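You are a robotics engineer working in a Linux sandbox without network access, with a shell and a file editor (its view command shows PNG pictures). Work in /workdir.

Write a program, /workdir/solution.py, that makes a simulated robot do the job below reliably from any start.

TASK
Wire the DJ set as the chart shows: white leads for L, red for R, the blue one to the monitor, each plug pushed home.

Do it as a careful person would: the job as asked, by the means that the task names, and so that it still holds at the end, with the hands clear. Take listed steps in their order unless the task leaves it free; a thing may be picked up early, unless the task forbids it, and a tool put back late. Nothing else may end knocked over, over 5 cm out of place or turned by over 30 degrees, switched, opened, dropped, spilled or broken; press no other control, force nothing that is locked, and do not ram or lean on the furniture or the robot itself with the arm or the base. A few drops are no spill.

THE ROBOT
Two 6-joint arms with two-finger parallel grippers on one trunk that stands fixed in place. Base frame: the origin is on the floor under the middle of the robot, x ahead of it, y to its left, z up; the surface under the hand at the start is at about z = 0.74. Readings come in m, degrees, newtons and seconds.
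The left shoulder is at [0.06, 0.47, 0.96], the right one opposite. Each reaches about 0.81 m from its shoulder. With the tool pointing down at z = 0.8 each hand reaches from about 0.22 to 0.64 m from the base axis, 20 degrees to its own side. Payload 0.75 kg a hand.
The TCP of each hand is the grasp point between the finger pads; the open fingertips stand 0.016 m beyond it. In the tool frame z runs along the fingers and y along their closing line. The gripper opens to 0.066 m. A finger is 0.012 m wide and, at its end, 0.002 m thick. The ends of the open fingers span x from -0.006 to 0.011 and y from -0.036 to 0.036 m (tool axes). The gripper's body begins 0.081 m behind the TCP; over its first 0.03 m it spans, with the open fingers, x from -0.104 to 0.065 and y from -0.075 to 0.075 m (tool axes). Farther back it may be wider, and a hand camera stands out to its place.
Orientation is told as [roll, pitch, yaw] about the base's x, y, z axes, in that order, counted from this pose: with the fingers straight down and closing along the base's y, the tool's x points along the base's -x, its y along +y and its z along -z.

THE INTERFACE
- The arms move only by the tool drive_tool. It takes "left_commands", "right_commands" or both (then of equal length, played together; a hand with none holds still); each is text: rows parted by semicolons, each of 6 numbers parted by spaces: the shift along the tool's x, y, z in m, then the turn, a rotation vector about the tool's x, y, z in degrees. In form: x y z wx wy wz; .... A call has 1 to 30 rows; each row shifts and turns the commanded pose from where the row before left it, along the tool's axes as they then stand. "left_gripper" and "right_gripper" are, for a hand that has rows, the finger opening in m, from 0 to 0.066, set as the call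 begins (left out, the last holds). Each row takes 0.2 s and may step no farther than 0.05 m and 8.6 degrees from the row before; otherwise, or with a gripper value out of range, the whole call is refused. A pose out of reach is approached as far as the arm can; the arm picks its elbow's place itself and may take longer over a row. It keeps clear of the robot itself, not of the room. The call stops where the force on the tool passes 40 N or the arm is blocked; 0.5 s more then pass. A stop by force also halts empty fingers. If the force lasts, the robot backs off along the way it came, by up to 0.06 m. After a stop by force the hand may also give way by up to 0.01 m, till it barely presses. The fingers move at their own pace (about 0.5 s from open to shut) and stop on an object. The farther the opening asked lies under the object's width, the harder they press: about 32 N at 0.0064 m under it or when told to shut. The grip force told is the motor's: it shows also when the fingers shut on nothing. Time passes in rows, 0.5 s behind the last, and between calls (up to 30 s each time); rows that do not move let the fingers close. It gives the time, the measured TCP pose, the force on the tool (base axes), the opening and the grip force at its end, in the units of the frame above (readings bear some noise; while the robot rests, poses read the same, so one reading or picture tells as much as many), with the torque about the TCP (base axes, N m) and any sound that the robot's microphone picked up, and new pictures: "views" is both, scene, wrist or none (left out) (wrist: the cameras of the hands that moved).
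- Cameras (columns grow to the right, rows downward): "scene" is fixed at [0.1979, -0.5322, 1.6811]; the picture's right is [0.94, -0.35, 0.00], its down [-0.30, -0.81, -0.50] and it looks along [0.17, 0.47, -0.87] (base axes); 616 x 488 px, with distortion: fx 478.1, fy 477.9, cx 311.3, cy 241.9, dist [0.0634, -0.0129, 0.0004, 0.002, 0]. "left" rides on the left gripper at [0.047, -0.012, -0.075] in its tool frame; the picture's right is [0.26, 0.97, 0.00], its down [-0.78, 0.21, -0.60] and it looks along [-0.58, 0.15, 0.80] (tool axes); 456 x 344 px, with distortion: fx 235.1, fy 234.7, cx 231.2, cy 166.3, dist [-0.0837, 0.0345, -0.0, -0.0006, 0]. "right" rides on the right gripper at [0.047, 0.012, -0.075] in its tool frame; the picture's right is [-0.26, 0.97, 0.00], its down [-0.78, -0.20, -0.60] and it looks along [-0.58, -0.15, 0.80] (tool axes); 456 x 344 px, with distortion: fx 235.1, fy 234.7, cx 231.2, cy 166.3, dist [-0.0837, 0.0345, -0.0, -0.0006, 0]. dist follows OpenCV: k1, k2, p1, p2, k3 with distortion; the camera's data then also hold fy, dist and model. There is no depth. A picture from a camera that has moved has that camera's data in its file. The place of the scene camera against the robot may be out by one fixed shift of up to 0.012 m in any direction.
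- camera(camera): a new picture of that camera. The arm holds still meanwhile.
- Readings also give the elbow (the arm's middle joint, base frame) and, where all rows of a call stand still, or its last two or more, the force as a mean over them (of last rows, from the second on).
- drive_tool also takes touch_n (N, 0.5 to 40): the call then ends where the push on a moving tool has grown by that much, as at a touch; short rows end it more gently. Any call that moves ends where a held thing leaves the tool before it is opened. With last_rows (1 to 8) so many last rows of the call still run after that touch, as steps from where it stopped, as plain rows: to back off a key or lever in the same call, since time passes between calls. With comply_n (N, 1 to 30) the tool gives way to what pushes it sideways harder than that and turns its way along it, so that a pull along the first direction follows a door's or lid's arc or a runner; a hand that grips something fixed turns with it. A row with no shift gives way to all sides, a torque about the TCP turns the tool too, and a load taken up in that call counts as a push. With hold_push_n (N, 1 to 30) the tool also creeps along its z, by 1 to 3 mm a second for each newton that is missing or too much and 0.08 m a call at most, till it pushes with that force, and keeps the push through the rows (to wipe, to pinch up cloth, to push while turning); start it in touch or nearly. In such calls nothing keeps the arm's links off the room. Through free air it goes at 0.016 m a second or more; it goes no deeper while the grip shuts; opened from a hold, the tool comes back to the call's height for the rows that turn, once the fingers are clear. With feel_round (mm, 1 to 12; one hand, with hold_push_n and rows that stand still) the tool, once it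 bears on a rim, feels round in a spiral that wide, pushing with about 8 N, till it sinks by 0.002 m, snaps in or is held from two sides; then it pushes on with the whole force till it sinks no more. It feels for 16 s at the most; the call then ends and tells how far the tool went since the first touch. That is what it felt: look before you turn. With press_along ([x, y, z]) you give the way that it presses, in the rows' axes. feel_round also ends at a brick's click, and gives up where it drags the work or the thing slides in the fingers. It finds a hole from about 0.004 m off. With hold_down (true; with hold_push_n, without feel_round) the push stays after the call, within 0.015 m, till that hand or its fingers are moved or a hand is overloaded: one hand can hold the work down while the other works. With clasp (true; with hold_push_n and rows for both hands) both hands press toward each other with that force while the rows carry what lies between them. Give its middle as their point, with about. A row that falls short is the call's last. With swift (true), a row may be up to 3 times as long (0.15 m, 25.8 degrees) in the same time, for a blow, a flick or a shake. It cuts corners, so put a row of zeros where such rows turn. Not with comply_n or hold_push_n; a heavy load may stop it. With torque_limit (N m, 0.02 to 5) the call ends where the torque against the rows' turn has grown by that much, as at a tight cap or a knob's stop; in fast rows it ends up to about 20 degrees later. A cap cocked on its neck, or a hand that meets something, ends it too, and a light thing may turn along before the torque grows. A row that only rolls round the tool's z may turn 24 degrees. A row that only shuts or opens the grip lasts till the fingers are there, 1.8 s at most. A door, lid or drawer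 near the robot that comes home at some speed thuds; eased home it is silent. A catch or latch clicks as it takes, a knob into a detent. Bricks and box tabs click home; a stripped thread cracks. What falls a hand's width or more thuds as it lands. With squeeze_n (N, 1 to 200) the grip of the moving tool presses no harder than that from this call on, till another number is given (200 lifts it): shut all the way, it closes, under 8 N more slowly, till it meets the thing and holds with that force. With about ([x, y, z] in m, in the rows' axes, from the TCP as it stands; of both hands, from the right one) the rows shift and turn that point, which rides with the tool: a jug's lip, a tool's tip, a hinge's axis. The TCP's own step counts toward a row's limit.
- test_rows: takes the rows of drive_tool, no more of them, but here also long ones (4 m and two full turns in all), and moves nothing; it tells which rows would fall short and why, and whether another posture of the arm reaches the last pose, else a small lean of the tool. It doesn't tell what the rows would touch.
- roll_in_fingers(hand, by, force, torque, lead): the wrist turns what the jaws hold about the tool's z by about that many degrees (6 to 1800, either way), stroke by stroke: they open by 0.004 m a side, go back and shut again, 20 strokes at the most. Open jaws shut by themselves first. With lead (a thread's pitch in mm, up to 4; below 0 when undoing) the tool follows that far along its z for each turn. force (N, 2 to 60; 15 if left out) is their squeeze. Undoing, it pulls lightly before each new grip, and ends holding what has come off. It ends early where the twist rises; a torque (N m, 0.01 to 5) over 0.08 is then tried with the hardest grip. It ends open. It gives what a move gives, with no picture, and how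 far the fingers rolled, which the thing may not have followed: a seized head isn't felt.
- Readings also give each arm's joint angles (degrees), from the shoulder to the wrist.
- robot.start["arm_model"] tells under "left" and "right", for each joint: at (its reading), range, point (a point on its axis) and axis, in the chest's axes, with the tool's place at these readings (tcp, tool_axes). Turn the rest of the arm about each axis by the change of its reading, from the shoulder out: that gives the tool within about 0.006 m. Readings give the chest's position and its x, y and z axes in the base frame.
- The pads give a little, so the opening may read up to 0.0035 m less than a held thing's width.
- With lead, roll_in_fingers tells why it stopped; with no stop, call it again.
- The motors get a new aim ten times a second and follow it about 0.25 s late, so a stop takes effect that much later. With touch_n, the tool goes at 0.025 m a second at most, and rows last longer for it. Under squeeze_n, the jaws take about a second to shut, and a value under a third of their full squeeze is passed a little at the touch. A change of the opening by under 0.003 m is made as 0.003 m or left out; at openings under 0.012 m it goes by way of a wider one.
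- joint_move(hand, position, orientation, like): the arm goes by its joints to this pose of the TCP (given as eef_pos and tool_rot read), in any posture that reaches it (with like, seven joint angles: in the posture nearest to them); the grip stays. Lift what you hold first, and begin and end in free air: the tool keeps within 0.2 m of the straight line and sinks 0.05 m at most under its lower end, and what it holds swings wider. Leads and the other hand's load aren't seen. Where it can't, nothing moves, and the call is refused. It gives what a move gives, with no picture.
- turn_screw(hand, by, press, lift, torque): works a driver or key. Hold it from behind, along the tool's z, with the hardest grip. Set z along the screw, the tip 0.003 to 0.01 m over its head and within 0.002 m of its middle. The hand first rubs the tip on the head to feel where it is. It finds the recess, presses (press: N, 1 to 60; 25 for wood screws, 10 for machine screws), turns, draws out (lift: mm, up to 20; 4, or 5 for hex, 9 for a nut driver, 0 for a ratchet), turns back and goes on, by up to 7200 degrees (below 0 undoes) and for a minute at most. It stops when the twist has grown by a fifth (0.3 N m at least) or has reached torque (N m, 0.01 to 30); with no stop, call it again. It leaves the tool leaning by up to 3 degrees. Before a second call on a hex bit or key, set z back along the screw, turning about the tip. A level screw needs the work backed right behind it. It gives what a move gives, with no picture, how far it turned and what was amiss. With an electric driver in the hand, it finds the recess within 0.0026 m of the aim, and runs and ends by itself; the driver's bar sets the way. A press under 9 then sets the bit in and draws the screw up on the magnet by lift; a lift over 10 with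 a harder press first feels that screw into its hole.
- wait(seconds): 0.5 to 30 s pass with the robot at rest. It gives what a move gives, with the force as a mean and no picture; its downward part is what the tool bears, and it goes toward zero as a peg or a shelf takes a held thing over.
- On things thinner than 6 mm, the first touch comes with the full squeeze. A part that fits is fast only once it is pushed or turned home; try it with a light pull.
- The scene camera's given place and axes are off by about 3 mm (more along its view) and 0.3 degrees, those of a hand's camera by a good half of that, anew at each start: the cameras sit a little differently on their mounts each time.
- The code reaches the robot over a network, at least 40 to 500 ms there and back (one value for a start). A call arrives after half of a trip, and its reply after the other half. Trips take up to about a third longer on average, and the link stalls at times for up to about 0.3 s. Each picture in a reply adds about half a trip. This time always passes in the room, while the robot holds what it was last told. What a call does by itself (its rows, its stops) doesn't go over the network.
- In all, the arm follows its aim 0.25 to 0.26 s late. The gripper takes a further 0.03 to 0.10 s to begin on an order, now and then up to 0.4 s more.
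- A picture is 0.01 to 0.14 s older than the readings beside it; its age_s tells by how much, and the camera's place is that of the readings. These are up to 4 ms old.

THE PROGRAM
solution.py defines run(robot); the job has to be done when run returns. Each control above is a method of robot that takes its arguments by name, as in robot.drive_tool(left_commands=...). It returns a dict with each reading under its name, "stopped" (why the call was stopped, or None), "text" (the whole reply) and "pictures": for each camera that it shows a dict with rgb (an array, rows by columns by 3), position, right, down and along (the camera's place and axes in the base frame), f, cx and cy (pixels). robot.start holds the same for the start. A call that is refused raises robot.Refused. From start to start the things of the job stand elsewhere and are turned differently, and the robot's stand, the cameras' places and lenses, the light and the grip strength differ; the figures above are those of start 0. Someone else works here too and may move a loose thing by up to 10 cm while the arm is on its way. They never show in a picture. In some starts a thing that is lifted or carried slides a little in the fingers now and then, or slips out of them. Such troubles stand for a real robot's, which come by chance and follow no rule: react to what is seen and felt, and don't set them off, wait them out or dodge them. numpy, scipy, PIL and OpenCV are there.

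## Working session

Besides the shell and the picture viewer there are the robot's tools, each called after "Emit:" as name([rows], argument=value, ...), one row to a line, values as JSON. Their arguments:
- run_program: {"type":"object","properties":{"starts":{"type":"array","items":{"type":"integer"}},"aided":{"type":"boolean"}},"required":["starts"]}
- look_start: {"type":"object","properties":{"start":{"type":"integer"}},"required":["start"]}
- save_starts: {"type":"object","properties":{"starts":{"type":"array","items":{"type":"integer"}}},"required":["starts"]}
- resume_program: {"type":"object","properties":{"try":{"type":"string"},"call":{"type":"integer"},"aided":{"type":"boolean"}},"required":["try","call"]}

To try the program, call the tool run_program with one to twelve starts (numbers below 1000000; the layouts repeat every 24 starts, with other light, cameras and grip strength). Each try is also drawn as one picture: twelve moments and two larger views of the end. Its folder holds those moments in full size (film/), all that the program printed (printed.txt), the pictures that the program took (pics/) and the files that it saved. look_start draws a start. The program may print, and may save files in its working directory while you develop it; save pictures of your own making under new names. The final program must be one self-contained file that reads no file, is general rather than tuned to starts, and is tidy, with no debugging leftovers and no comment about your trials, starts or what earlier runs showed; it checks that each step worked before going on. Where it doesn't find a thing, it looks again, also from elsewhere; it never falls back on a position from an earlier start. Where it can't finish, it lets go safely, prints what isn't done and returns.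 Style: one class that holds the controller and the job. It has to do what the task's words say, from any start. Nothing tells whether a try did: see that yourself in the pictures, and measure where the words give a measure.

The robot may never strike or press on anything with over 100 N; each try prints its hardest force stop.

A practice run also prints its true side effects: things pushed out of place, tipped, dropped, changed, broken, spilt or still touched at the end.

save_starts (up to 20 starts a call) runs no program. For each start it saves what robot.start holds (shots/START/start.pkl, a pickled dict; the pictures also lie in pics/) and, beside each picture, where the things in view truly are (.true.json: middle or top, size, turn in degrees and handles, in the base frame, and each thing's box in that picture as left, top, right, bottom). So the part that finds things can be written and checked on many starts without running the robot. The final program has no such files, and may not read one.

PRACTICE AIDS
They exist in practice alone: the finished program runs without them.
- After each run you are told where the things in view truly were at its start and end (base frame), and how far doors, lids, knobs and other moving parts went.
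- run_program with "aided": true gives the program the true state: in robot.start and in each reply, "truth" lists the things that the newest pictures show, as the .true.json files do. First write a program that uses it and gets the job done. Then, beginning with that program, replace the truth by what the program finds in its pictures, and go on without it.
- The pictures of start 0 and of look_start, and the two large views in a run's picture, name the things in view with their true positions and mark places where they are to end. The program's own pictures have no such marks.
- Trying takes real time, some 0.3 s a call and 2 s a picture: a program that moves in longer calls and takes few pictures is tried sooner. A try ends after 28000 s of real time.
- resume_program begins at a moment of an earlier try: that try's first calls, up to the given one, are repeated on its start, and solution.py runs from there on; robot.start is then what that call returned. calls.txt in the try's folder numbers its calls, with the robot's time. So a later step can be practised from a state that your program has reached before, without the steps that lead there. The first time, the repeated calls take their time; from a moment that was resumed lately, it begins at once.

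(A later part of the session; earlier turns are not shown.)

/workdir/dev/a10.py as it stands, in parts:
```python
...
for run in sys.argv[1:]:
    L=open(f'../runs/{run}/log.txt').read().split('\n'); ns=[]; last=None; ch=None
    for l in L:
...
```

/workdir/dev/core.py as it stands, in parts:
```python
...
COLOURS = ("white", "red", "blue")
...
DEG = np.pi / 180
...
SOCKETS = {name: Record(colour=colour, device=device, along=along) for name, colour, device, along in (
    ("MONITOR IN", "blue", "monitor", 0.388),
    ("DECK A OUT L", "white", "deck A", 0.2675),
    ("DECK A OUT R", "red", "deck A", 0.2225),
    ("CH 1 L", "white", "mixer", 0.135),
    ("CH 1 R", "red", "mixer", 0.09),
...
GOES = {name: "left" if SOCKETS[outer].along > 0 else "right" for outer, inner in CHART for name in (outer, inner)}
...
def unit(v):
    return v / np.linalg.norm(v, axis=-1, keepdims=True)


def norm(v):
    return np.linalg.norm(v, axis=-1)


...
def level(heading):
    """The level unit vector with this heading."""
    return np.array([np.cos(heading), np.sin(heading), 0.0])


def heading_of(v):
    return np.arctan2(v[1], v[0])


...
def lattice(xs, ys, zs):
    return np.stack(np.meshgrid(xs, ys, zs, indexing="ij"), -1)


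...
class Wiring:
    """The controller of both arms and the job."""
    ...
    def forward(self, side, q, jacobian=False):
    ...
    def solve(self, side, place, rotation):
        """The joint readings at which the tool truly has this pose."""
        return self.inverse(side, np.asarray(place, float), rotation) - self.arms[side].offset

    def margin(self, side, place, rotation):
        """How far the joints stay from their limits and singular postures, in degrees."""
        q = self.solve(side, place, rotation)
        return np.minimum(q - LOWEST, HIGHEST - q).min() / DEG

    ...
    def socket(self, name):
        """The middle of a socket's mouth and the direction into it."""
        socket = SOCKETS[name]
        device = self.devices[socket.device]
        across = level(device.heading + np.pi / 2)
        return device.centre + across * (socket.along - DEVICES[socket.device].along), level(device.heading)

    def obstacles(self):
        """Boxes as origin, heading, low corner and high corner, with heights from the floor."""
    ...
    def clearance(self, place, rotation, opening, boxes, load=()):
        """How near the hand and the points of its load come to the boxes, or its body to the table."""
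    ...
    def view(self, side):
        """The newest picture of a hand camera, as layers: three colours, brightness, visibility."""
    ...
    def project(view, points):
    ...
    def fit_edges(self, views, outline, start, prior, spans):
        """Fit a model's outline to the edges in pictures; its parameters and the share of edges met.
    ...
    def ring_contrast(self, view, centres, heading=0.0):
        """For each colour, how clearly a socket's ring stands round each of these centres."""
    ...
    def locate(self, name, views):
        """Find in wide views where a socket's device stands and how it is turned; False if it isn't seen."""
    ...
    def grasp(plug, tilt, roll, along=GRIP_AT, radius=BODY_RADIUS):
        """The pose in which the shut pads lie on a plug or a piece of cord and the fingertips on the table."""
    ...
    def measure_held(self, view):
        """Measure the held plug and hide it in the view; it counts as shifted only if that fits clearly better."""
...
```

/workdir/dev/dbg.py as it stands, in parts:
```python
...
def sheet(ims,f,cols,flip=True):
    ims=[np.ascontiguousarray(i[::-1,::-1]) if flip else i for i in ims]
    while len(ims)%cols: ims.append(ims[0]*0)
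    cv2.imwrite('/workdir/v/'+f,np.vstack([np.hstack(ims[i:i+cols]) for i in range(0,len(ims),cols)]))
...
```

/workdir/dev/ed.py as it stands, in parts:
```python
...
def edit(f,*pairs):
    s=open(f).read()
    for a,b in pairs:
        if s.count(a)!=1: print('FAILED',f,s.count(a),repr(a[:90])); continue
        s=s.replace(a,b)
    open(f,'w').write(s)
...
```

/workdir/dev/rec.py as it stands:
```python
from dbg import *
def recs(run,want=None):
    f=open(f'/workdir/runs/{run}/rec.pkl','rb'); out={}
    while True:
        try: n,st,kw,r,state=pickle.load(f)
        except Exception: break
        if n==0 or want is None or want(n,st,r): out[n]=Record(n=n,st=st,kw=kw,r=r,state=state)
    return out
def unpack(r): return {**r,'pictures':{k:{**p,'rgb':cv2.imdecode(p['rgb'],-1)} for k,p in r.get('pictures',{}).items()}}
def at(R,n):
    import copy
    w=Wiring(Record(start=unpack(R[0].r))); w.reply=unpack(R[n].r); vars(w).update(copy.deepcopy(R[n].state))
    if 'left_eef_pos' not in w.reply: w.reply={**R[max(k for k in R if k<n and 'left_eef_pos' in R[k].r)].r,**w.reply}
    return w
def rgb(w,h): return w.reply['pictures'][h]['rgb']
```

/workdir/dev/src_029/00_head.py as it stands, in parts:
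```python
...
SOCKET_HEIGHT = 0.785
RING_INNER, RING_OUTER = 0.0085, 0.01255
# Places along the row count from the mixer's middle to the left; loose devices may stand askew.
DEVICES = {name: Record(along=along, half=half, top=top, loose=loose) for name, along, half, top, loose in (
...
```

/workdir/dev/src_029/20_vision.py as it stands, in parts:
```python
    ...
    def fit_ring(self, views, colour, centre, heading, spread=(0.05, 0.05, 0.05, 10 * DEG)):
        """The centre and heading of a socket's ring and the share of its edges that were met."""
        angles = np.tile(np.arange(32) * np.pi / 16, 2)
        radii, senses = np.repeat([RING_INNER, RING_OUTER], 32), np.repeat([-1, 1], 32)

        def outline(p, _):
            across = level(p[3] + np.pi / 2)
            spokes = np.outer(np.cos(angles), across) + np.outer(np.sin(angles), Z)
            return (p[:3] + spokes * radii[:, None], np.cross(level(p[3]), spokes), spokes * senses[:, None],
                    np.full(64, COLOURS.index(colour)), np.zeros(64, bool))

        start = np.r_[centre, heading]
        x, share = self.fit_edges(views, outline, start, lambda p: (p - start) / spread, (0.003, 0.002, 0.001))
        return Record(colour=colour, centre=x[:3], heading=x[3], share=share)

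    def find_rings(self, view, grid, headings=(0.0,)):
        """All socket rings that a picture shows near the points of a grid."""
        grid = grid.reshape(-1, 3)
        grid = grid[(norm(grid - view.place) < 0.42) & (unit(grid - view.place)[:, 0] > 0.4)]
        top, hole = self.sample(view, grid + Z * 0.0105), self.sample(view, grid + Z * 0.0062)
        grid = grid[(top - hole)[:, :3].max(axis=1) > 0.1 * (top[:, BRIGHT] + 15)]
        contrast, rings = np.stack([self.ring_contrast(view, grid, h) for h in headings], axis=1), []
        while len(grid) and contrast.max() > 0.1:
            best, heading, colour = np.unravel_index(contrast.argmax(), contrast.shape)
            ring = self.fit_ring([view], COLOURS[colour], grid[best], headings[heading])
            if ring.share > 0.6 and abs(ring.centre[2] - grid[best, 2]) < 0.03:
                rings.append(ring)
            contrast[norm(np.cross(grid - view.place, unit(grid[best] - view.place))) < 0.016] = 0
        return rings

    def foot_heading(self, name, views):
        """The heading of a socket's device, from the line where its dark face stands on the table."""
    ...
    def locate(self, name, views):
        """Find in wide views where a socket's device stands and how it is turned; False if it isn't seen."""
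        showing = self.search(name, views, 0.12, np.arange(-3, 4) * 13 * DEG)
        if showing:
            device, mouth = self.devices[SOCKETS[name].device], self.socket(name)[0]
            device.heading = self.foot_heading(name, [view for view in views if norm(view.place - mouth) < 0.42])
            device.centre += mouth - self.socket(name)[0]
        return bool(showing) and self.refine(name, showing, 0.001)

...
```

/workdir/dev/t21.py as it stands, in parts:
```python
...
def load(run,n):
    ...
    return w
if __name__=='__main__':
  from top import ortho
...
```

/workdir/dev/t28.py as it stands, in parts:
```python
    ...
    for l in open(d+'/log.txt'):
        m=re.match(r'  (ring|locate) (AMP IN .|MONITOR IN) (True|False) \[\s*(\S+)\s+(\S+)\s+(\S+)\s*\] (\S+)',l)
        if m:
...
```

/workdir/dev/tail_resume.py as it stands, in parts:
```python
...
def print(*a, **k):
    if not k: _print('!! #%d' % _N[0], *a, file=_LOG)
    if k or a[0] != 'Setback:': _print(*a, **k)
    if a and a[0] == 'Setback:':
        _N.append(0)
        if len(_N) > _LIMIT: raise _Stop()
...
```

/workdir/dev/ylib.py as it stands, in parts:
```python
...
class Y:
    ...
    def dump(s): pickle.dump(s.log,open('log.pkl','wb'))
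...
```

View /workdir/v/a.png

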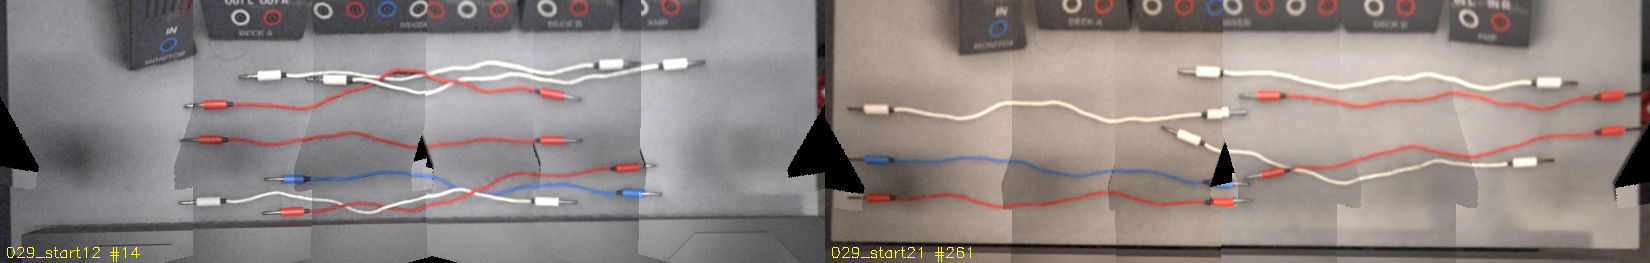

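```bash
cd /workdir/dev; export OMP_NUM_THREADS=1; 
cat > t30.py <<'E'
from rec import *
R=recs('029_start12',lambda n,st,r: n in (11,12)); w=at(R,12); boxes=w.obstacles()
for y in (0.0,0.1,0.22,0.35,0.42):
  for x in (0.16,0.175):
    opts=[]
    for hd in range(-180,180,15):
      for tilt in range(0,46,10):
       for roll in (0,-15,15,-30,30):
        g=w.grasp(Record(centre=np.array([x,y,.7467]),axis=level(hd*DEG)),tilt*DEG,roll*DEG,0.0); poses=[(g.place+d,g.rotation) for d in (0*X,Z*.02,X*.03+Z*.04,X*.06)]
        m=min(w.margin('left',*q) for q in poses)
        if m<5: continue
        read=w.forward('left',w.solve('left',*poses[0]))
        c=1e3*min(w.clearance(*q,.026,boxes) for q in poses); r=1e3*w.clearance(*read,.026,boxes[:1])
        opts.append((min(c,r-3,m)-abs(roll)/5,'%d/%d/%d:m%.0f c%.0f r%.0f'%(hd,tilt,roll,m,c,r)))
    print(y,x,' | '.join(o[1] for o in sorted(opts)[::-1][:5]))
E
python3 t30.py; grep -n "PLATFORM" ../src/*.py | head; ls ../shots | wc -l
```

```text
0.0 0.16 -45/0/0:m24 c-20 r-19 | 75/0/0:m16 c-20 r-19 | -165/40/0:m15 c-18 r-19 | -60/0/0:m24 c-20 r-19 | 60/0/0:m25 c-20 r-19
0.0 0.175 -180/40/0:m7 c-6 r-13 | -165/40/0:m13 c-11 r-19 | -180/40/15:m14 c-7 r-16 | -45/0/0:m23 c-20 r-19 | 75/0/0:m18 c-20 r-19
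0.1 0.16 -165/20/0:m34 c-20 r-19 | -45/0/0:m29 c-20 r-19 | -180/20/0:m32 c-20 r-19 | 75/0/0:m20 c-20 r-19 | 60/0/0:m28 c-20 r-19
0.1 0.175 -180/40/0:m21 c-6 r-12 | -180/40/-15:m16 c-7 r-11 | -165/40/0:m25 c-11 r-17 | -180/40/-30:m7 c-9 r-11 | -165/40/-15:m20 c-11 r-15
0.22 0.16 -180/40/0:m17 c-18 r-19 | 150/40/0:m7 c-20 r-19 | 165/40/0:m12 c-18 r-19 | -30/0/0:m15 c-20 r-20 | 60/0/0:m14 c-20 r-20
0.22 0.175 -180/40/0:m17 c-6 r-9 | -180/40/-15:m28 c-7 r-7 | -180/40/-30:m22 c-9 r-8 | -165/40/-30:m24 c-10 r-9 | 120/40/30:m18 c-11 r-9
0.35 0.16 -180/20/0:m10 c-20 r-19 | -180/40/-15:m23 c-19 r-16 | -165/20/0:m14 c-20 r-19 | -150/20/0:m13 c-20 r-20 | -135/20/0:m10 c-20 r-20
0.35 0.175 -180/40/-15:m23 c-7 r-4 | -165/40/-15:m26 c-11 r-9 | -180/40/-30:m31 c-9 r-4 | -165/40/-30:m32 c-10 r-5 | 135/40/30:m25 c-10 r-7
0.42 0.16 -150/20/0:m6 c-20 r-19 | -135/20/0:m7 c-20 r-19 | -180/40/-15:m18 c-19 r-15 | -180/40/-30:m32 c-18 r-14 | -165/30/-15:m22 c-20 r-18
0.42 0.175 -180/40/-15:m17 c-7 r-2 | -165/40/-15:m21 c-11 r-7 | -180/40/-30:m34 c-9 r-2 | 165/40/15:m7 c-11 r-10 | -165/40/-30:m34 c-10 r-4
../src/00_head.py:29:PLATFORM_EDGE, PLATFORM_TOP = 0.185, 0.837  # The plate that carries the arms.
../src/15_space.py:13:        boxes = [(X * PLATFORM_EDGE, 0.0, (-1, -1, PLATFORM_TOP - 0.04), (0, 1, PLATFORM_TOP)),
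24
```

```bash
cd /workdir/dev; export OMP_NUM_THREADS=1; for d in ../runs/029_*; do echo $(basename $d) $(grep -h "  locate" $d/log.txt | awk '{k=$2$3$4; s=($0~/True/)?"T":"F"; print k":"s}' | sed 's/True//;s/False//' | sort | uniq -c | awk '{printf "%s×%s ",$2,$1}'); done; grep -B3 "locate AMP IN R False" ../runs/029_start21/log.txt | cut -c1-150 | head -40
```

```text
029_start10 AMPINL:T×1 AMPINR:F×8 CH1L:T×1 DECKAOUT:T×1 DECKBOUT:T×1 MONITORIN:T×1
029_start12 AMPINL:T×1 CH1L:T×1 DECKAOUT:T×1 DECKBOUT:T×1 MONITORIN:T×1
029_start13 AMPINL:T×1 CH1L:T×1 DECKAOUT:T×1 DECKBOUT:T×1 MONITORIN:F×11 MONITORIN:T×2
029_start14 AMPINL:T×1 AMPINR:F×7 AMPINR:T×1 CH1L:T×1 DECKAOUT:T×1 DECKBOUT:T×1 MONITORIN:T×1
029_start15 AMPINL:T×1 AMPINR:F×3 AMPINR:T×1 CH1L:T×1 DECKAOUT:T×1 DECKBOUT:T×1 MONITORIN:T×1
029_start16 AMPINL:T×1 CH1L:T×1 CH1R:F×7 CH2L:F×5 CH2L:T×2 DECKAOUT:T×1 DECKBOUT:T×1 MONITORIN:T×1
029_start17 AMPINL:T×1 CH1L:T×1 DECKAOUT:T×1 DECKBOUT:T×1 MONITORIN:T×1
029_start19 AMPINL:T×1 AMPINR:F×3 AMPINR:T×1 CH1L:T×1 DECKAOUT:T×1 DECKBOUT:T×1 MONITORIN:T×1
029_start20 AMPINL:T×1 CH1L:T×1 DECKAOUT:T×1 DECKBOUT:T×1 MONITORIN:T×2
029_start21 AMPINL:T×1 AMPINR:F×64 CH1L:T×1 DECKAOUT:T×1 DECKBOUT:T×1 MONITORIN:T×1
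029_start4 AMPINL:T×1 AMPINR:F×4 CH1L:T×1 DECKAOUT:T×1 DECKBOUT:T×1 MONITORIN:T×1
029_start9 AMPINL:T×1 AMPINR:F×8 CH1L:T×1 DECKAOUT:T×1 DECKBOUT:T×1 MONITORIN:T×1
     err r [-1.7 -4.4 -1.1] [0.1 0.3 0.7] sag [ 1.1 -1.3 -1.  -0.   0.8  0.6] play [0.1 0.8 0.4 0.1 0.2 0.2]
#795 t1904.6 survey>tour>move l[ 246.6   98.  1005.4] F[-4  6 -3] o65.8 r[ 245.6 -493.4  998.6] F[-4  1 -3] o65.9 PIC  
  NOTE pR:392,-521,-73
  locate AMP IN R False [ 514.  -466.6  784.3] -6
#796 t1908.1 survey>find_devices>look_at>travel>move l[ 238.4  425.3 1004.8] F[4 0 1] o65.8   
#797 t1909.6 survey>find_devices>look_at>travel>move r[ 298.2 -453.9  972.3] F[0 0 2] o65.9 PIC  
  locate AMP IN R False [ 514.  -466.6  784.3] -6
#798 t1910.8 survey>find_devices>look_at>travel>move r[ 282.3 -454.7  969.9] F[5 2 1] o65.9 PIC  
  locate AMP IN R False [ 514.  -466.6  784.3] -6
#799 t1912.5 survey>find_devices>look_at>travel>move r[ 357.5 -450.7  968.5] F[-6 -1 -2] o65.9 PIC  
  locate AMP IN R False [ 514.  -466.6  784.3] -6
== NEXT #799 pR:392,-521,-73 ease 0.86 missing
#800 t1914.3 look_at>travel>move r[ 296.5 -464.8  969.7] F[4 1 2] o65.9 PIC  
  locate AMP IN R False [ 514.  -466.6  784.3] -6
#801 t1915.5 find_devices>look_at>travel>move r[ 297.9 -453.7  972.8] F[-4  0 -2] o65.9 PIC  
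  locate AMP IN R False [ 514.  -466.6  784.3] -6
#802 t1916.7 find_devices>look_at>travel>move r[ 282.  -454.4  969.9] F[6 0 1] o65.9 PIC  
  locate AMP IN R False [ 514.  -466.6  784.3] -6
#803 t1918.3 find_devices>look_at>travel>move r[ 356.9 -449.4  971.2] F[-4  0 -2] o65.9 PIC  
  locate AMP IN R False [ 514.  -466.6  784.3] -6
--
     err r [-0.5 -6.1  0.2] [ 0.2 -0.9  0. ] sag [ 0.8 -1.7 -0.8 -0.3  0.8  0.7] play [0.1 0.9 0.5 0.2 0.2 0.1]
#930 t2124.1 survey>tour>move l[ 243.3  102.4 1004.6] F[-4  6 -2] o65.8 r[ 243.2 -493.4  998. ] F[-4  1 -2] o65.8 PIC  
  NOTE pR:444,-485,-46
  locate AMP IN R False [ 525.7 -476.   781.9] -6
#931 t2127.8 survey>find_devices>look_at>travel>move l[ 236.2  425.2 1001.4] F[ 4 -1  0] o65.8   
#932 t2129.3 survey>find_devices>look_at>travel>move r[ 310.  -459.1  970.3] F[-5 -1 -1] o65.8 PIC  
  locate AMP IN R False [ 525.7 -476.   781.9] -6
#933 t2130.7 survey>find_devices>look_at>travel>move r[ 281.7 -460.7  968.9] F[4 0 1] o65.8 PIC  
  locate AMP IN R False [ 525.7 -476.   781.9] -6
#934 t2132.6 survey>find_devices>look_at>travel>move r[ 371.1 -454.2  972.2] F[-6  0 -2] o65.8 PIC  
  locate AMP IN R False [ 525.7 -476.   781.9] -6
== NEXT #934 pR:444,-485,-46 ease 0.83 missing
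#935 t2134.4 look_at>travel>move r[ 306.5 -471.2  971.4] F[ 4 -1  1] o65.8 PIC  
  locate AMP IN R False [ 525.7 -476.   781.9] -6
#936 t2135.7 find_devices>look_at>travel>move r[ 308.6 -458.7  970.3] F[-4  0 -2] o65.8 PIC  
  locate AMP IN R False [ 525.7 -476.   781.9] -6
#937 t2137.1 find_devices>look_at>travel>move r[ 281.8 -460.1  970.5] F[ 5 -1  1] o65.8 PIC  
  locate AMP IN R False [ 525.7 -476.   781.9] -6
#938 t2138.9 find_devices>look_at>travel>move r[ 370.2 -456.5  972.3] F[-5  0 -1] o65.8 PIC  
```

```bash
cd /workdir/dev; export OMP_NUM_THREADS=1; 
cat > t31.py <<'E'
from rec import *
import re,glob
cases=[]
for run,name in (('029_start10','AMP IN R'),('029_start13','MONITOR IN'),('029_start14','AMP IN R'),('029_start21','AMP IN R'),('029_start4','AMP IN R'),('029_start9','AMP IN R'),('029_start19','AMP IN R'),('029_start15','AMP IN R')):
    ns=[];last=None
    for l in open(f'../runs/{run}/log.txt'):
        m=re.match(r'#(\d+) ',l)
        if m: last=int(m[1])
        if l.startswith(f'  locate {name} False') and last>12: ns.append(last)
    ns=ns[:4]; R=recs(run,lambda n,st,r:n in ns)
    for n in ns:
        w=at(R,n); side=GOES[name]
        if side in w.reply['pictures']: cases.append((run,n,name,w,w.view(side),rgb(w,side)))
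pickle.dump([(a,b,c,dict(arms=w.arms,devices=w.devices,state=w.state),v,im) for a,b,c,w,v,im in cases],open('far.pkl','wb'))
ims=[]
for run,n,name,w,v,im in cases:
    u=w.project(v,w.socket(name)[0][None])[0].astype(int); x,y=np.clip(u,[50,40],[405,303])
    c=cv2.resize(np.ascontiguousarray(im[y-40:y+40,x-50:x+50][::-1,::-1,::-1]),None,fx=2.6,fy=2.6,interpolation=cv2.INTER_CUBIC); c=(255*(c/255)**.7).astype(np.uint8)
    cv2.putText(c,f'{run[9:]} #{n} d{norm(w.socket(name)[0]-v.place):.2f}',(3,12),0,.45,(0,255,255)); ims.append(c)
sheet(ims,'a.png',6,False)
E
python3 t31.py
```

```text
(no output)
```

View /workdir/v/a.png

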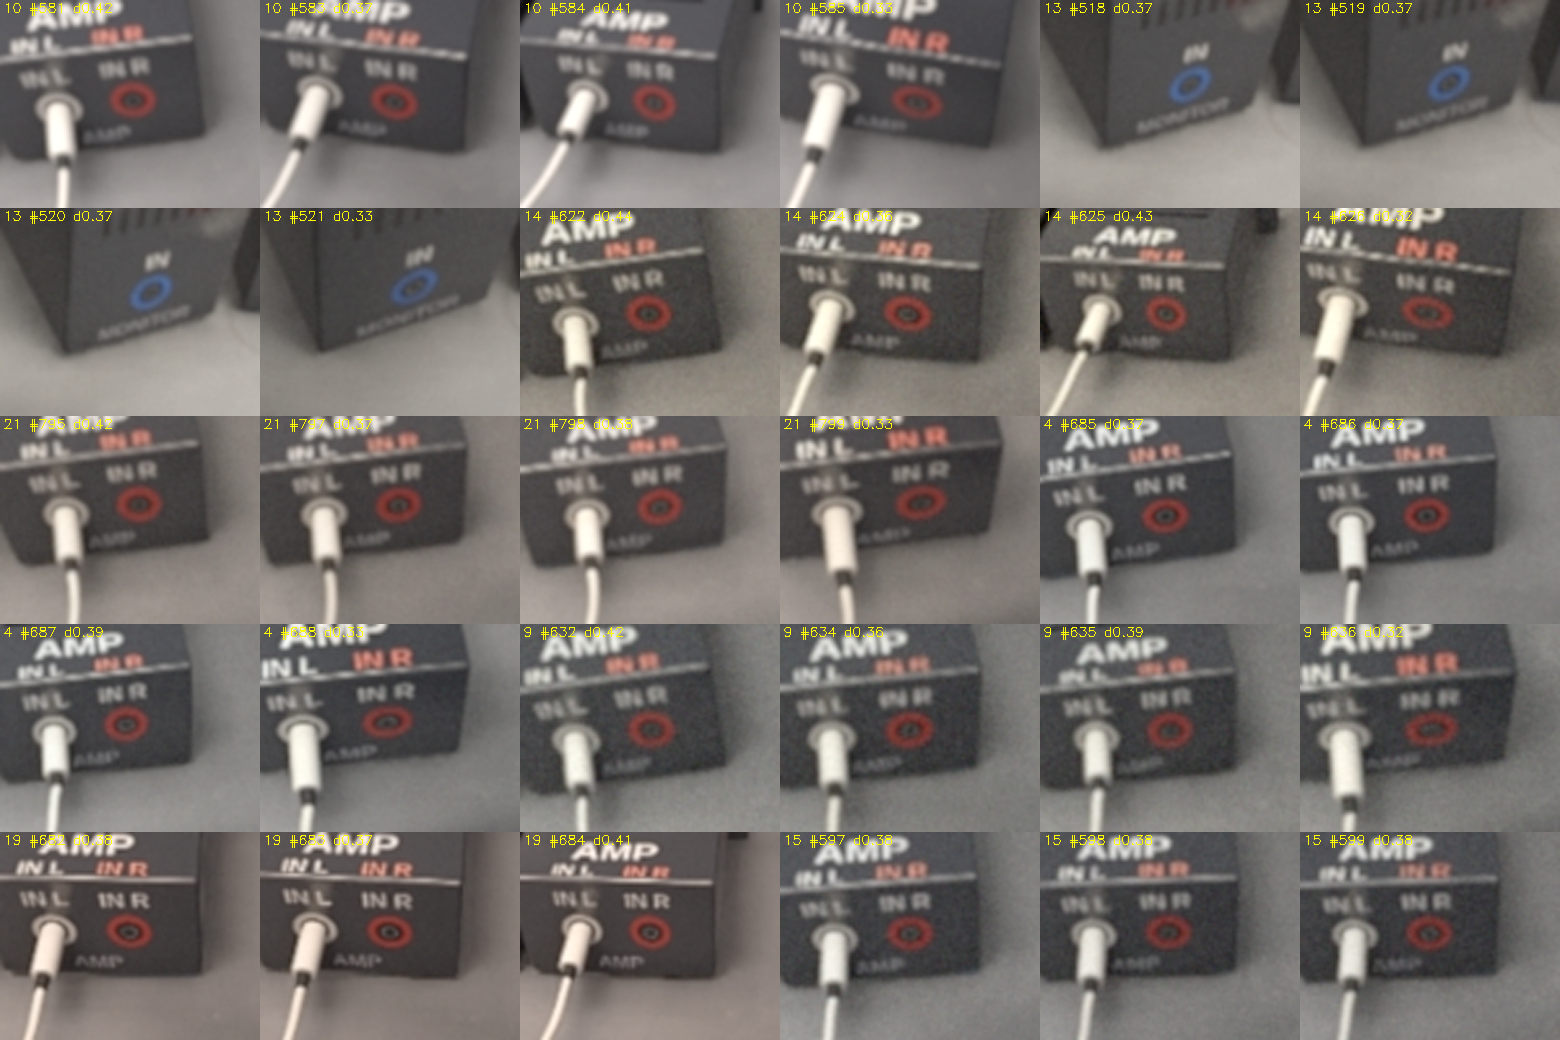

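```bash
cd /workdir/dev; export OMP_NUM_THREADS=1; 
cat > t32.py <<'E'
from rec import *
import copy
cases=pickle.load(open('far.pkl','rb'))
R=recs('029_start10',lambda n,st,r:n==20); w=at(R,20)
def make(B):
    def fit_ring(self, views, colour, centre, heading, spread=(0.05, 0.05, 0.05, 10 * DEG)):
        angles, senses = np.tile(np.arange(32) * np.pi / 16, 2), np.repeat([-1, 1], 32)
        def outline(p, eye):
            spokes = np.outer(np.cos(angles), level(p[3] + np.pi / 2)) + np.outer(np.sin(angles), Z)
            blur = B * norm(eye - centre) / norm(np.cross(spokes, unit(eye - centre)))
            radii = 0.010525 + senses * (0.002025**4 + blur**4)**0.25
            return (p[:3] + spokes * radii[:, None], np.cross(level(p[3]), spokes), spokes * senses[:, None],
                    np.full(64, COLOURS.index(colour)), np.zeros(64, bool))
        start = np.r_[centre, heading]
        x, share = self.fit_edges(views, outline, start, lambda p: (p - start) / spread, (0.003, 0.002, 0.001))
        return Record(colour=colour, centre=x[:3], heading=x[3], share=share)
    return fit_ring
if __name__=='__main__':
  for B in (0,1.2/235,1.5/235,1.8/235):
    Wiring.fit_ring=make(B); out=[]
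    for run,n,name,st,v,im in cases:
        vars(w).update(copy.deepcopy(st)); mouth=w.socket(name)[0]; steps=np.arange(-.03,.03,.002)
        grid=mouth+lattice(steps,steps,[0.]).reshape(-1,3); h=heading_of(w.socket(name)[1])
        c=w.ring_contrast(v,grid,h)[:,COLOURS.index(SOCKETS[name].colour)]; k=c.argmax()
        r=w.fit_ring([v],SOCKETS[name].colour,grid[k],h)
        ok=w.locate(name,[v])
        out.append('%s%.2f/%.2f/%.0f%s'%('' if B else run[9:]+':',c[k],r.share,1e3*(r.centre[2]-mouth[2]),' T%.0f'%(w.devices[SOCKETS[name].device].heading/DEG) if ok else ''))
    print(B*235,' | '.join(out))
E
python3 t32.py
```

```text
0 10:0.21/0.50/23 | 10:0.19/0.50/18 | 10:0.17/0.50/21 | 10:0.17/0.50/15 | 13:0.15/0.50/15 | 13:0.14/0.58/15 | 13:0.14/0.56/14 | 13:0.12/0.59/10 | 14:0.21/0.55/18 | 14:0.20/0.50/15 | 14:0.19/0.50/18 | 14:0.19/0.55/13 | 21:0.17/0.50/21 | 21:0.18/0.50/18 | 21:0.17/0.50/20 | 21:0.13/0.52/16 | 4:0.20/0.50/15 | 4:0.23/0.50/16 | 4:0.23/0.50/18 | 4:0.22/0.52/12 | 9:0.24/0.61/18 | 9:0.22/0.52/18 | 9:0.18/0.50/19 | 9:0.18/0.50/12 | 19:0.22/0.52/14 | 19:0.21/0.50/14 | 19:0.20/0.50/16 | 15:0.20/0.50/16 | 15:0.15/0.50/19 | 15:0.18/0.50/18
1.2 0.21/1.00/6 | 0.19/0.75/9 T-4 | 0.17/0.75/10 T0 | 0.17/0.72/9 T0 | 0.15/0.91/7 T21 | 0.14/0.92/6 T21 | 0.14/0.97/6 T21 | 0.12/0.98/4 T21 | 0.21/1.00/0 | 0.20/0.94/5 T-2 | 0.19/0.92/5 | 0.19/0.92/6 T0 | 0.17/1.00/5 | 0.18/0.80/8 T-1 | 0.17/0.75/10 T0 | 0.13/0.77/9 T0 | 0.20/1.00/4 T0 | 0.23/1.00/6 T0 | 0.23/1.00/6 T2 | 0.22/0.98/5 T0 | 0.24/0.98/2 | 0.22/0.88/8 T0 | 0.18/0.77/9 T2 | 0.18/0.81/6 T0 | 0.22/1.00/4 T0 | 0.21/1.00/3 T-1 | 0.20/1.00/3 T1 | 0.20/0.95/5 T-6 | 0.15/0.75/9 T-6 | 0.18/0.95/7 T-6
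1.5 0.21/1.00/-5 | 0.19/1.00/1 T-4 | 0.17/1.00/1 T0 | 0.17/1.00/2 T0 | 0.15/1.00/-2 T21 | 0.14/1.00/-2 T22 | 0.14/1.00/-2 T21 | 0.12/1.00/-2 T21 | 0.21/1.00/-9 | 0.20/1.00/-3 T-2 | 0.19/1.00/-4 | 0.19/1.00/-1 T0 | 0.17/1.00/-5 | 0.18/1.00/-1 T-1 | 0.17/1.00/1 T0 | 0.13/1.00/2 T0 | 0.20/1.00/-4 T0 | 0.23/1.00/-3 T0 | 0.23/1.00/-3 T2 | 0.22/1.00/-2 T0 | 0.24/1.00/-7 | 0.22/1.00/1 T0 | 0.18/1.00/-0 T2 | 0.18/1.00/-0 T0 | 0.22/1.00/-4 T0 | 0.21/1.00/-5 T-1 | 0.20/1.00/-5 T0 | 0.20/1.00/-3 T-6 | 0.15/1.00/-0 T-6 | 0.18/1.00/-1 T-6
1.8 0.21/1.00/-12 | 0.19/1.00/-7 T-4 | 0.17/1.00/-7 T0 | 0.17/1.00/-7 T-1 | 0.15/1.00/-9 T21 | 0.14/1.00/-10 T22 | 0.14/1.00/-10 T21 | 0.12/1.00/-9 T21 | 0.21/1.00/-15 | 0.20/1.00/-10 T-2 | 0.19/1.00/-11 | 0.19/1.00/-8 T0 | 0.17/1.00/-12 | 0.18/1.00/-9 T-2 | 0.17/1.00/-7 T0 | 0.13/1.00/-6 T0 | 0.20/1.00/-10 T0 | 0.23/1.00/-9 T-1 | 0.23/1.00/-9 T2 | 0.22/1.00/-8 T0 | 0.24/1.00/-12 | 0.22/1.00/-6 T0 | 0.18/1.00/-8 T2 | 0.18/1.00/-8 T0 | 0.22/1.00/-10 T0 | 0.21/1.00/-11 T0 | 0.20/1.00/-10 T0 | 0.20/1.00/-10 T-6 | 0.15/1.00/-8 T-6 | 0.18/1.00/-8 T-6
```

```bash
cd /workdir/dev; export OMP_NUM_THREADS=1; cat lg.py; python3 lg.py 029_start21 812 850 | cut -c1-170
```

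```text
# lg.py RUN a b : log between calls a and b, compact
import sys,re
run,a,b=sys.argv[1],int(sys.argv[2]),int(sys.argv[3]); n=0; out=[]
for l in open(f'/workdir/runs/{run}/log.txt'):
    m=re.match(r'#(\d+) t\S+ (\S+)',l)
    if m: n=int(m[1])
    if not a<=n<=b or 'NOTE' in l and 'n' not in sys.argv[4:] or 'tour' in l or ' err ' in l and 'e' not in sys.argv[4:]: continue
    l=re.sub(r'\s+',' ',l).replace('[ ','[').replace(' ]',']').strip()
    if m: l=re.sub(r' t\S+ ',' ',l,count=1).replace('>move','').replace('>push','').replace('draw_out>','').replace('take>','').replace(' PIC','*'); out.append(l[:150])
    else:
        l=re.sub(r' sag.*','',l); l=l.replace('tip gap','gap').replace('share','sh').replace('held True','held').replace('force','f')
        if out: out[-1]+=' | '+l[:260 if 'NOTE' in l else 120]
print('\n'.join(out))
#812 enter r[471. -463.2 797.9] F[-5 -1 1] o12.6
#813 enter>feel r[478. -462.6 798.] F[-6 0 0] o12.6
#814 enter r[481.5 -462.6 798.] F[-6 0 1] o12.6 | gap -6.1 miss [0.1 0.9 0.2] f 0
#815 enter r[482.4 -463. 797.8] F[-13 1 4] o12.6 | gap -6.9 miss [0.1 0.6 -0.4] f 0
#816 enter r[482.6 -463.2 798.] F[-16 0 4] o12.6 | gap -7.0 miss [0.1 0.5 -0.6] f 4
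#817 enter r[482.7 -463.2 798.] F[-17 1 4] o12.6 | gap -7.1 miss [0.1 0.5 -0.7] f 4
#818 enter r[482.8 -463.2 797.9] F[-20 2 4] o12.6 | gap -7.1 miss [0. 0.4 -0.8] f 8
#819 enter r[483.4 -463.5 797.6] F[-22 2 4] o12.6 | gap -7.8 miss [0. 0.2 -1.1] f 12
#820 enter r[463.8 -459.3 796.2] F[5 1 -3] o12.6* | held [0.2 1.4 13.] tilt 17.9 yaw 0.5 tip [-44.8 1.8 27.5] sh 0.69 | ring AMP IN R True [524.7 -476.1 782.2] -6.0 sh 0.
#821 enter r[474.2 -462.3 797.1] F[-4 0 1] o12.6
#822 enter r[472.5 -464.3 796.3] F[-6 0 1] o12.6
#823 enter r[473.1 -462.8 795.8] F[-5 0 2] o12.6
#824 enter>feel r[480.3 -463.2 796.4] F[-5 0 2] o12.6
#825 enter r[482.6 -463.3 796.5] F[-8 2 2] o12.6 | gap -4.2 miss [0.1 1.1 0.4] f 0
#826 enter r[483.1 -463.5 796.] F[-14 1 7] o12.6 | gap -4.5 miss [0.1 0.7 -0.6] f 0
#827 enter r[483.4 -463.5 795.8] F[-20 2 8] o12.6 | gap -4.7 miss [0.1 0.8 -1.] f 4
#828 enter r[483.4 -463.6 795.7] F[-21 3 7] o12.6 | gap -4.7 miss [0.1 0.7 -1.1] f 4
#829 enter r[483.5 -463.6 795.7] F[-23 2 5] o12.6 | gap -4.8 miss [0.1 0.7 -1.2] f 8
#830 enter r[483.8 -463.9 795.7] F[-24 4 4] o12.6 | gap -5.1 miss [0. 0.4 -1.3] f 12
#831 enter r[465.2 -462.4 794.5] F[5 2 -3] o12.6* | held [0.3 1.3 12.7] tilt 15.6 yaw 0.3 tip [-45.2 1.6 25.4] sh 0.81 | ring AMP IN R True [526.1 -476.7 782.] -6.0 sh 0.
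#832 enter r[475.3 -464.5 799.6] F[-4 0 1] o12.6
#833 enter r[474.5 -463.8 797.2] F[-4 -1 0] o12.6
#834 enter>feel r[483.5 -463.9 797.3] F[-7 1 1] o12.6
#835 enter r[484.1 -463.8 796.8] F[-12 1 5] o12.6 | gap -3.2 miss [0.1 1.2 -1.6] f 0
#836 enter r[484.4 -463.8 796.6] F[-14 1 4] o12.6 | gap -3.4 miss [0.1 1.2 -2.1] f 4
#837 enter r[484.5 -463.9 796.4] F[-18 2 4] o12.6 | gap -3.5 miss [0.1 1. -2.3] f 4
#838 enter r[484.7 -464.2 796.3] F[-20 2 3] o12.6 | gap -3.7 miss [0.1 0.7 -2.6] f 8
#839 enter r[484.9 -464.3 796.2] F[-22 3 2] o12.6 | gap -3.9 miss [0.1 0.5 -2.7] f 12
#840 enter r[468. -462.9 796.4] F[6 1 -3] o12.6* | held [0.3 1.5 12.4] tilt 13.2 yaw 0.4 tip [-45.7 1.8 23.1] sh 0.75 | ring AMP IN R True [524.5 -476.1 782.3] -6.0 sh 0.
#841 enter r[474.9 -463.3 794.6] F[-5 0 2] o12.6
#842 enter r[475.2 -464.3 792.7] F[-5 0 1] o12.6
#843 enter r[474.2 -465.5 792.6] F[-6 -1 1] o12.6
#844 enter>feel r[476.6 -465.7 791.1] F[-15 0 4] o12.6
#845 enter r[476.6 -465.6 791.1] F[-12 0 2] o12.6 | gap 3.4 miss [-0.2 -1.9 -3.7] f 0
#846 enter r[476.7 -465.6 791.] F[-16 0 1] o12.6 | gap 3.3 miss [-0.2 -1.9 -3.8] f 4
#847 enter r[464.7 -463.9 794.9] F[6 1 -3] o12.6* | held [0.4 1.5 12.4] tilt 13.2 yaw 0.4 tip [-45.7 1.8 23.1] sh 0.75 | ring AMP IN R True [525.5 -476.2 782.2] -6.0 sh 0
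#848 enter r[470. -460.6 799.] F[-5 0 1] o12.6
#849 enter>feel r[477.2 -461.2 797.9] F[-7 0 0] o12.6
#850 enter r[480. -462.8 797.3] F[-6 -2 0] o12.6 | gap -4.3 miss [-0.2 -2. -1.6] f 0
```

```bash
cd /workdir/dev; export OMP_NUM_THREADS=1; 
cat > e30.py <<'E'
from ed import *
edit('00_head.py',('RING_INNER, RING_OUTER = 0.0085, 0.01255\n','RING_RADIUS, RING_HALF_WIDTH = 0.010525, 0.002025\nBLUR = 0.0062  # The angle by which a thin line looks wider to either side.\n'))
edit('20_vision.py',('''        angles = np.tile(np.arange(32) * np.pi / 16, 2)
        radii, senses = np.repeat([RING_INNER, RING_OUTER], 32), np.repeat([-1, 1], 32)

        def outline(p, _):
            across = level(p[3] + np.pi / 2)
            spokes = np.outer(np.cos(angles), across) + np.outer(np.sin(angles), Z)
''','''        angles, senses = np.tile(np.arange(32) * np.pi / 16, 2), np.repeat([-1, 1], 32)

        def outline(p, eye):
            spokes = np.outer(np.cos(angles), level(p[3] + np.pi / 2)) + np.outer(np.sin(angles), Z)
            blur = BLUR * norm(eye - centre) / norm(np.cross(spokes, unit(eye - centre)))
            radii = RING_RADIUS + senses * (RING_HALF_WIDTH**4 + blur**4)**0.25
'''),('grid = grid[(norm(grid - view.place) < 0.42) &','grid = grid[(norm(grid - view.place) < 0.46) &'),
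('if norm(view.place - mouth) < 0.42]','if norm(view.place - mouth) < 0.46]'))
E
python3 e30.py; sed -i 's/RING_OUTER/.01255/' dbg.py; python3 build.py tail_trace.py
cat > t33.py <<'E'
from rec import *
import re,glob
for d in sorted(glob.glob('../runs/029_*')):
    run=d.split('/')[-1]; want={}; last=None; st=''
    for l in open(d+'/log.txt'):
        m=re.match(r'#(\d+) \S+ (\S+)',l)
        if m: last=int(m[1]); st=m[2]
        m=re.match(r'  ring (MONITOR IN|AMP IN .) True',l)
        if m and st.startswith('line_up'): want.setdefault(last,m[1])
    want=dict(list(want.items())[:12])
    R=recs(run,lambda n,st,r: n in want or n-1 in want); out=[]
    for n,name in want.items():
        w=at(R,n); side=list(w.reply['pictures'])[0]; nxt=R[n+1].state; w.devices=nxt['devices']; w.arms[side].held=nxt['arms'][side].held or w.arms[side].held
        v=w.view(side); w.measure_held(v)
        out.append(('| %s %.0f:'%(name[0]+name[-1],heading_of(w.socket(name)[1])/DEG) if 'travel' in R[n].st else '')+'%.0f'%(w.foot_heading(name,[v])/DEG))
    print(run,*out)
E
python3 t33.py
```

```text
029_start10 | MN -1:-45 -11 -10 | AL -1:-2 -26 44 | AR -1:-11 28 -8
029_start12
029_start13 | MN 21:-16 -39 24 | AL 0:13 45 10 | AR 0:23 16 10
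029_start14 | MN 2:-45 -39 14 | AL 1:-2 -32 45 | AR -1:0 -19 -6
029_start15 | MN 9:-40 -15 9 | AL -4:41 45 4 | AR -5:-23 6 3
029_start16
029_start17 | MN 0:-45 -45 -9 | AL 1:44 40 7 | AR 1:-19 21 17
029_start19 | MN 9:-18 -45 41 | AL 0:4 44 -45 | AR 0:4 27 11
029_start20 | MN 1:-45 9 | MN -14:-45 -17 -14 | AL -5:5 43 -38 | AR -5:-13 23 -4
029_start21 | MN 4:-45 44 7 | AL -6:-3 40 3 | AR -6:11 6 -7 | AR -6:2 5 -1
029_start4 | MN -2:-35 -45 -3 | AL 0:44 -2 -1 | AR 0:-17 26 11
029_start9 | MN -1:-17 44 -43 | AL 1:14 44 45 | AR 1:-14 20 11
```

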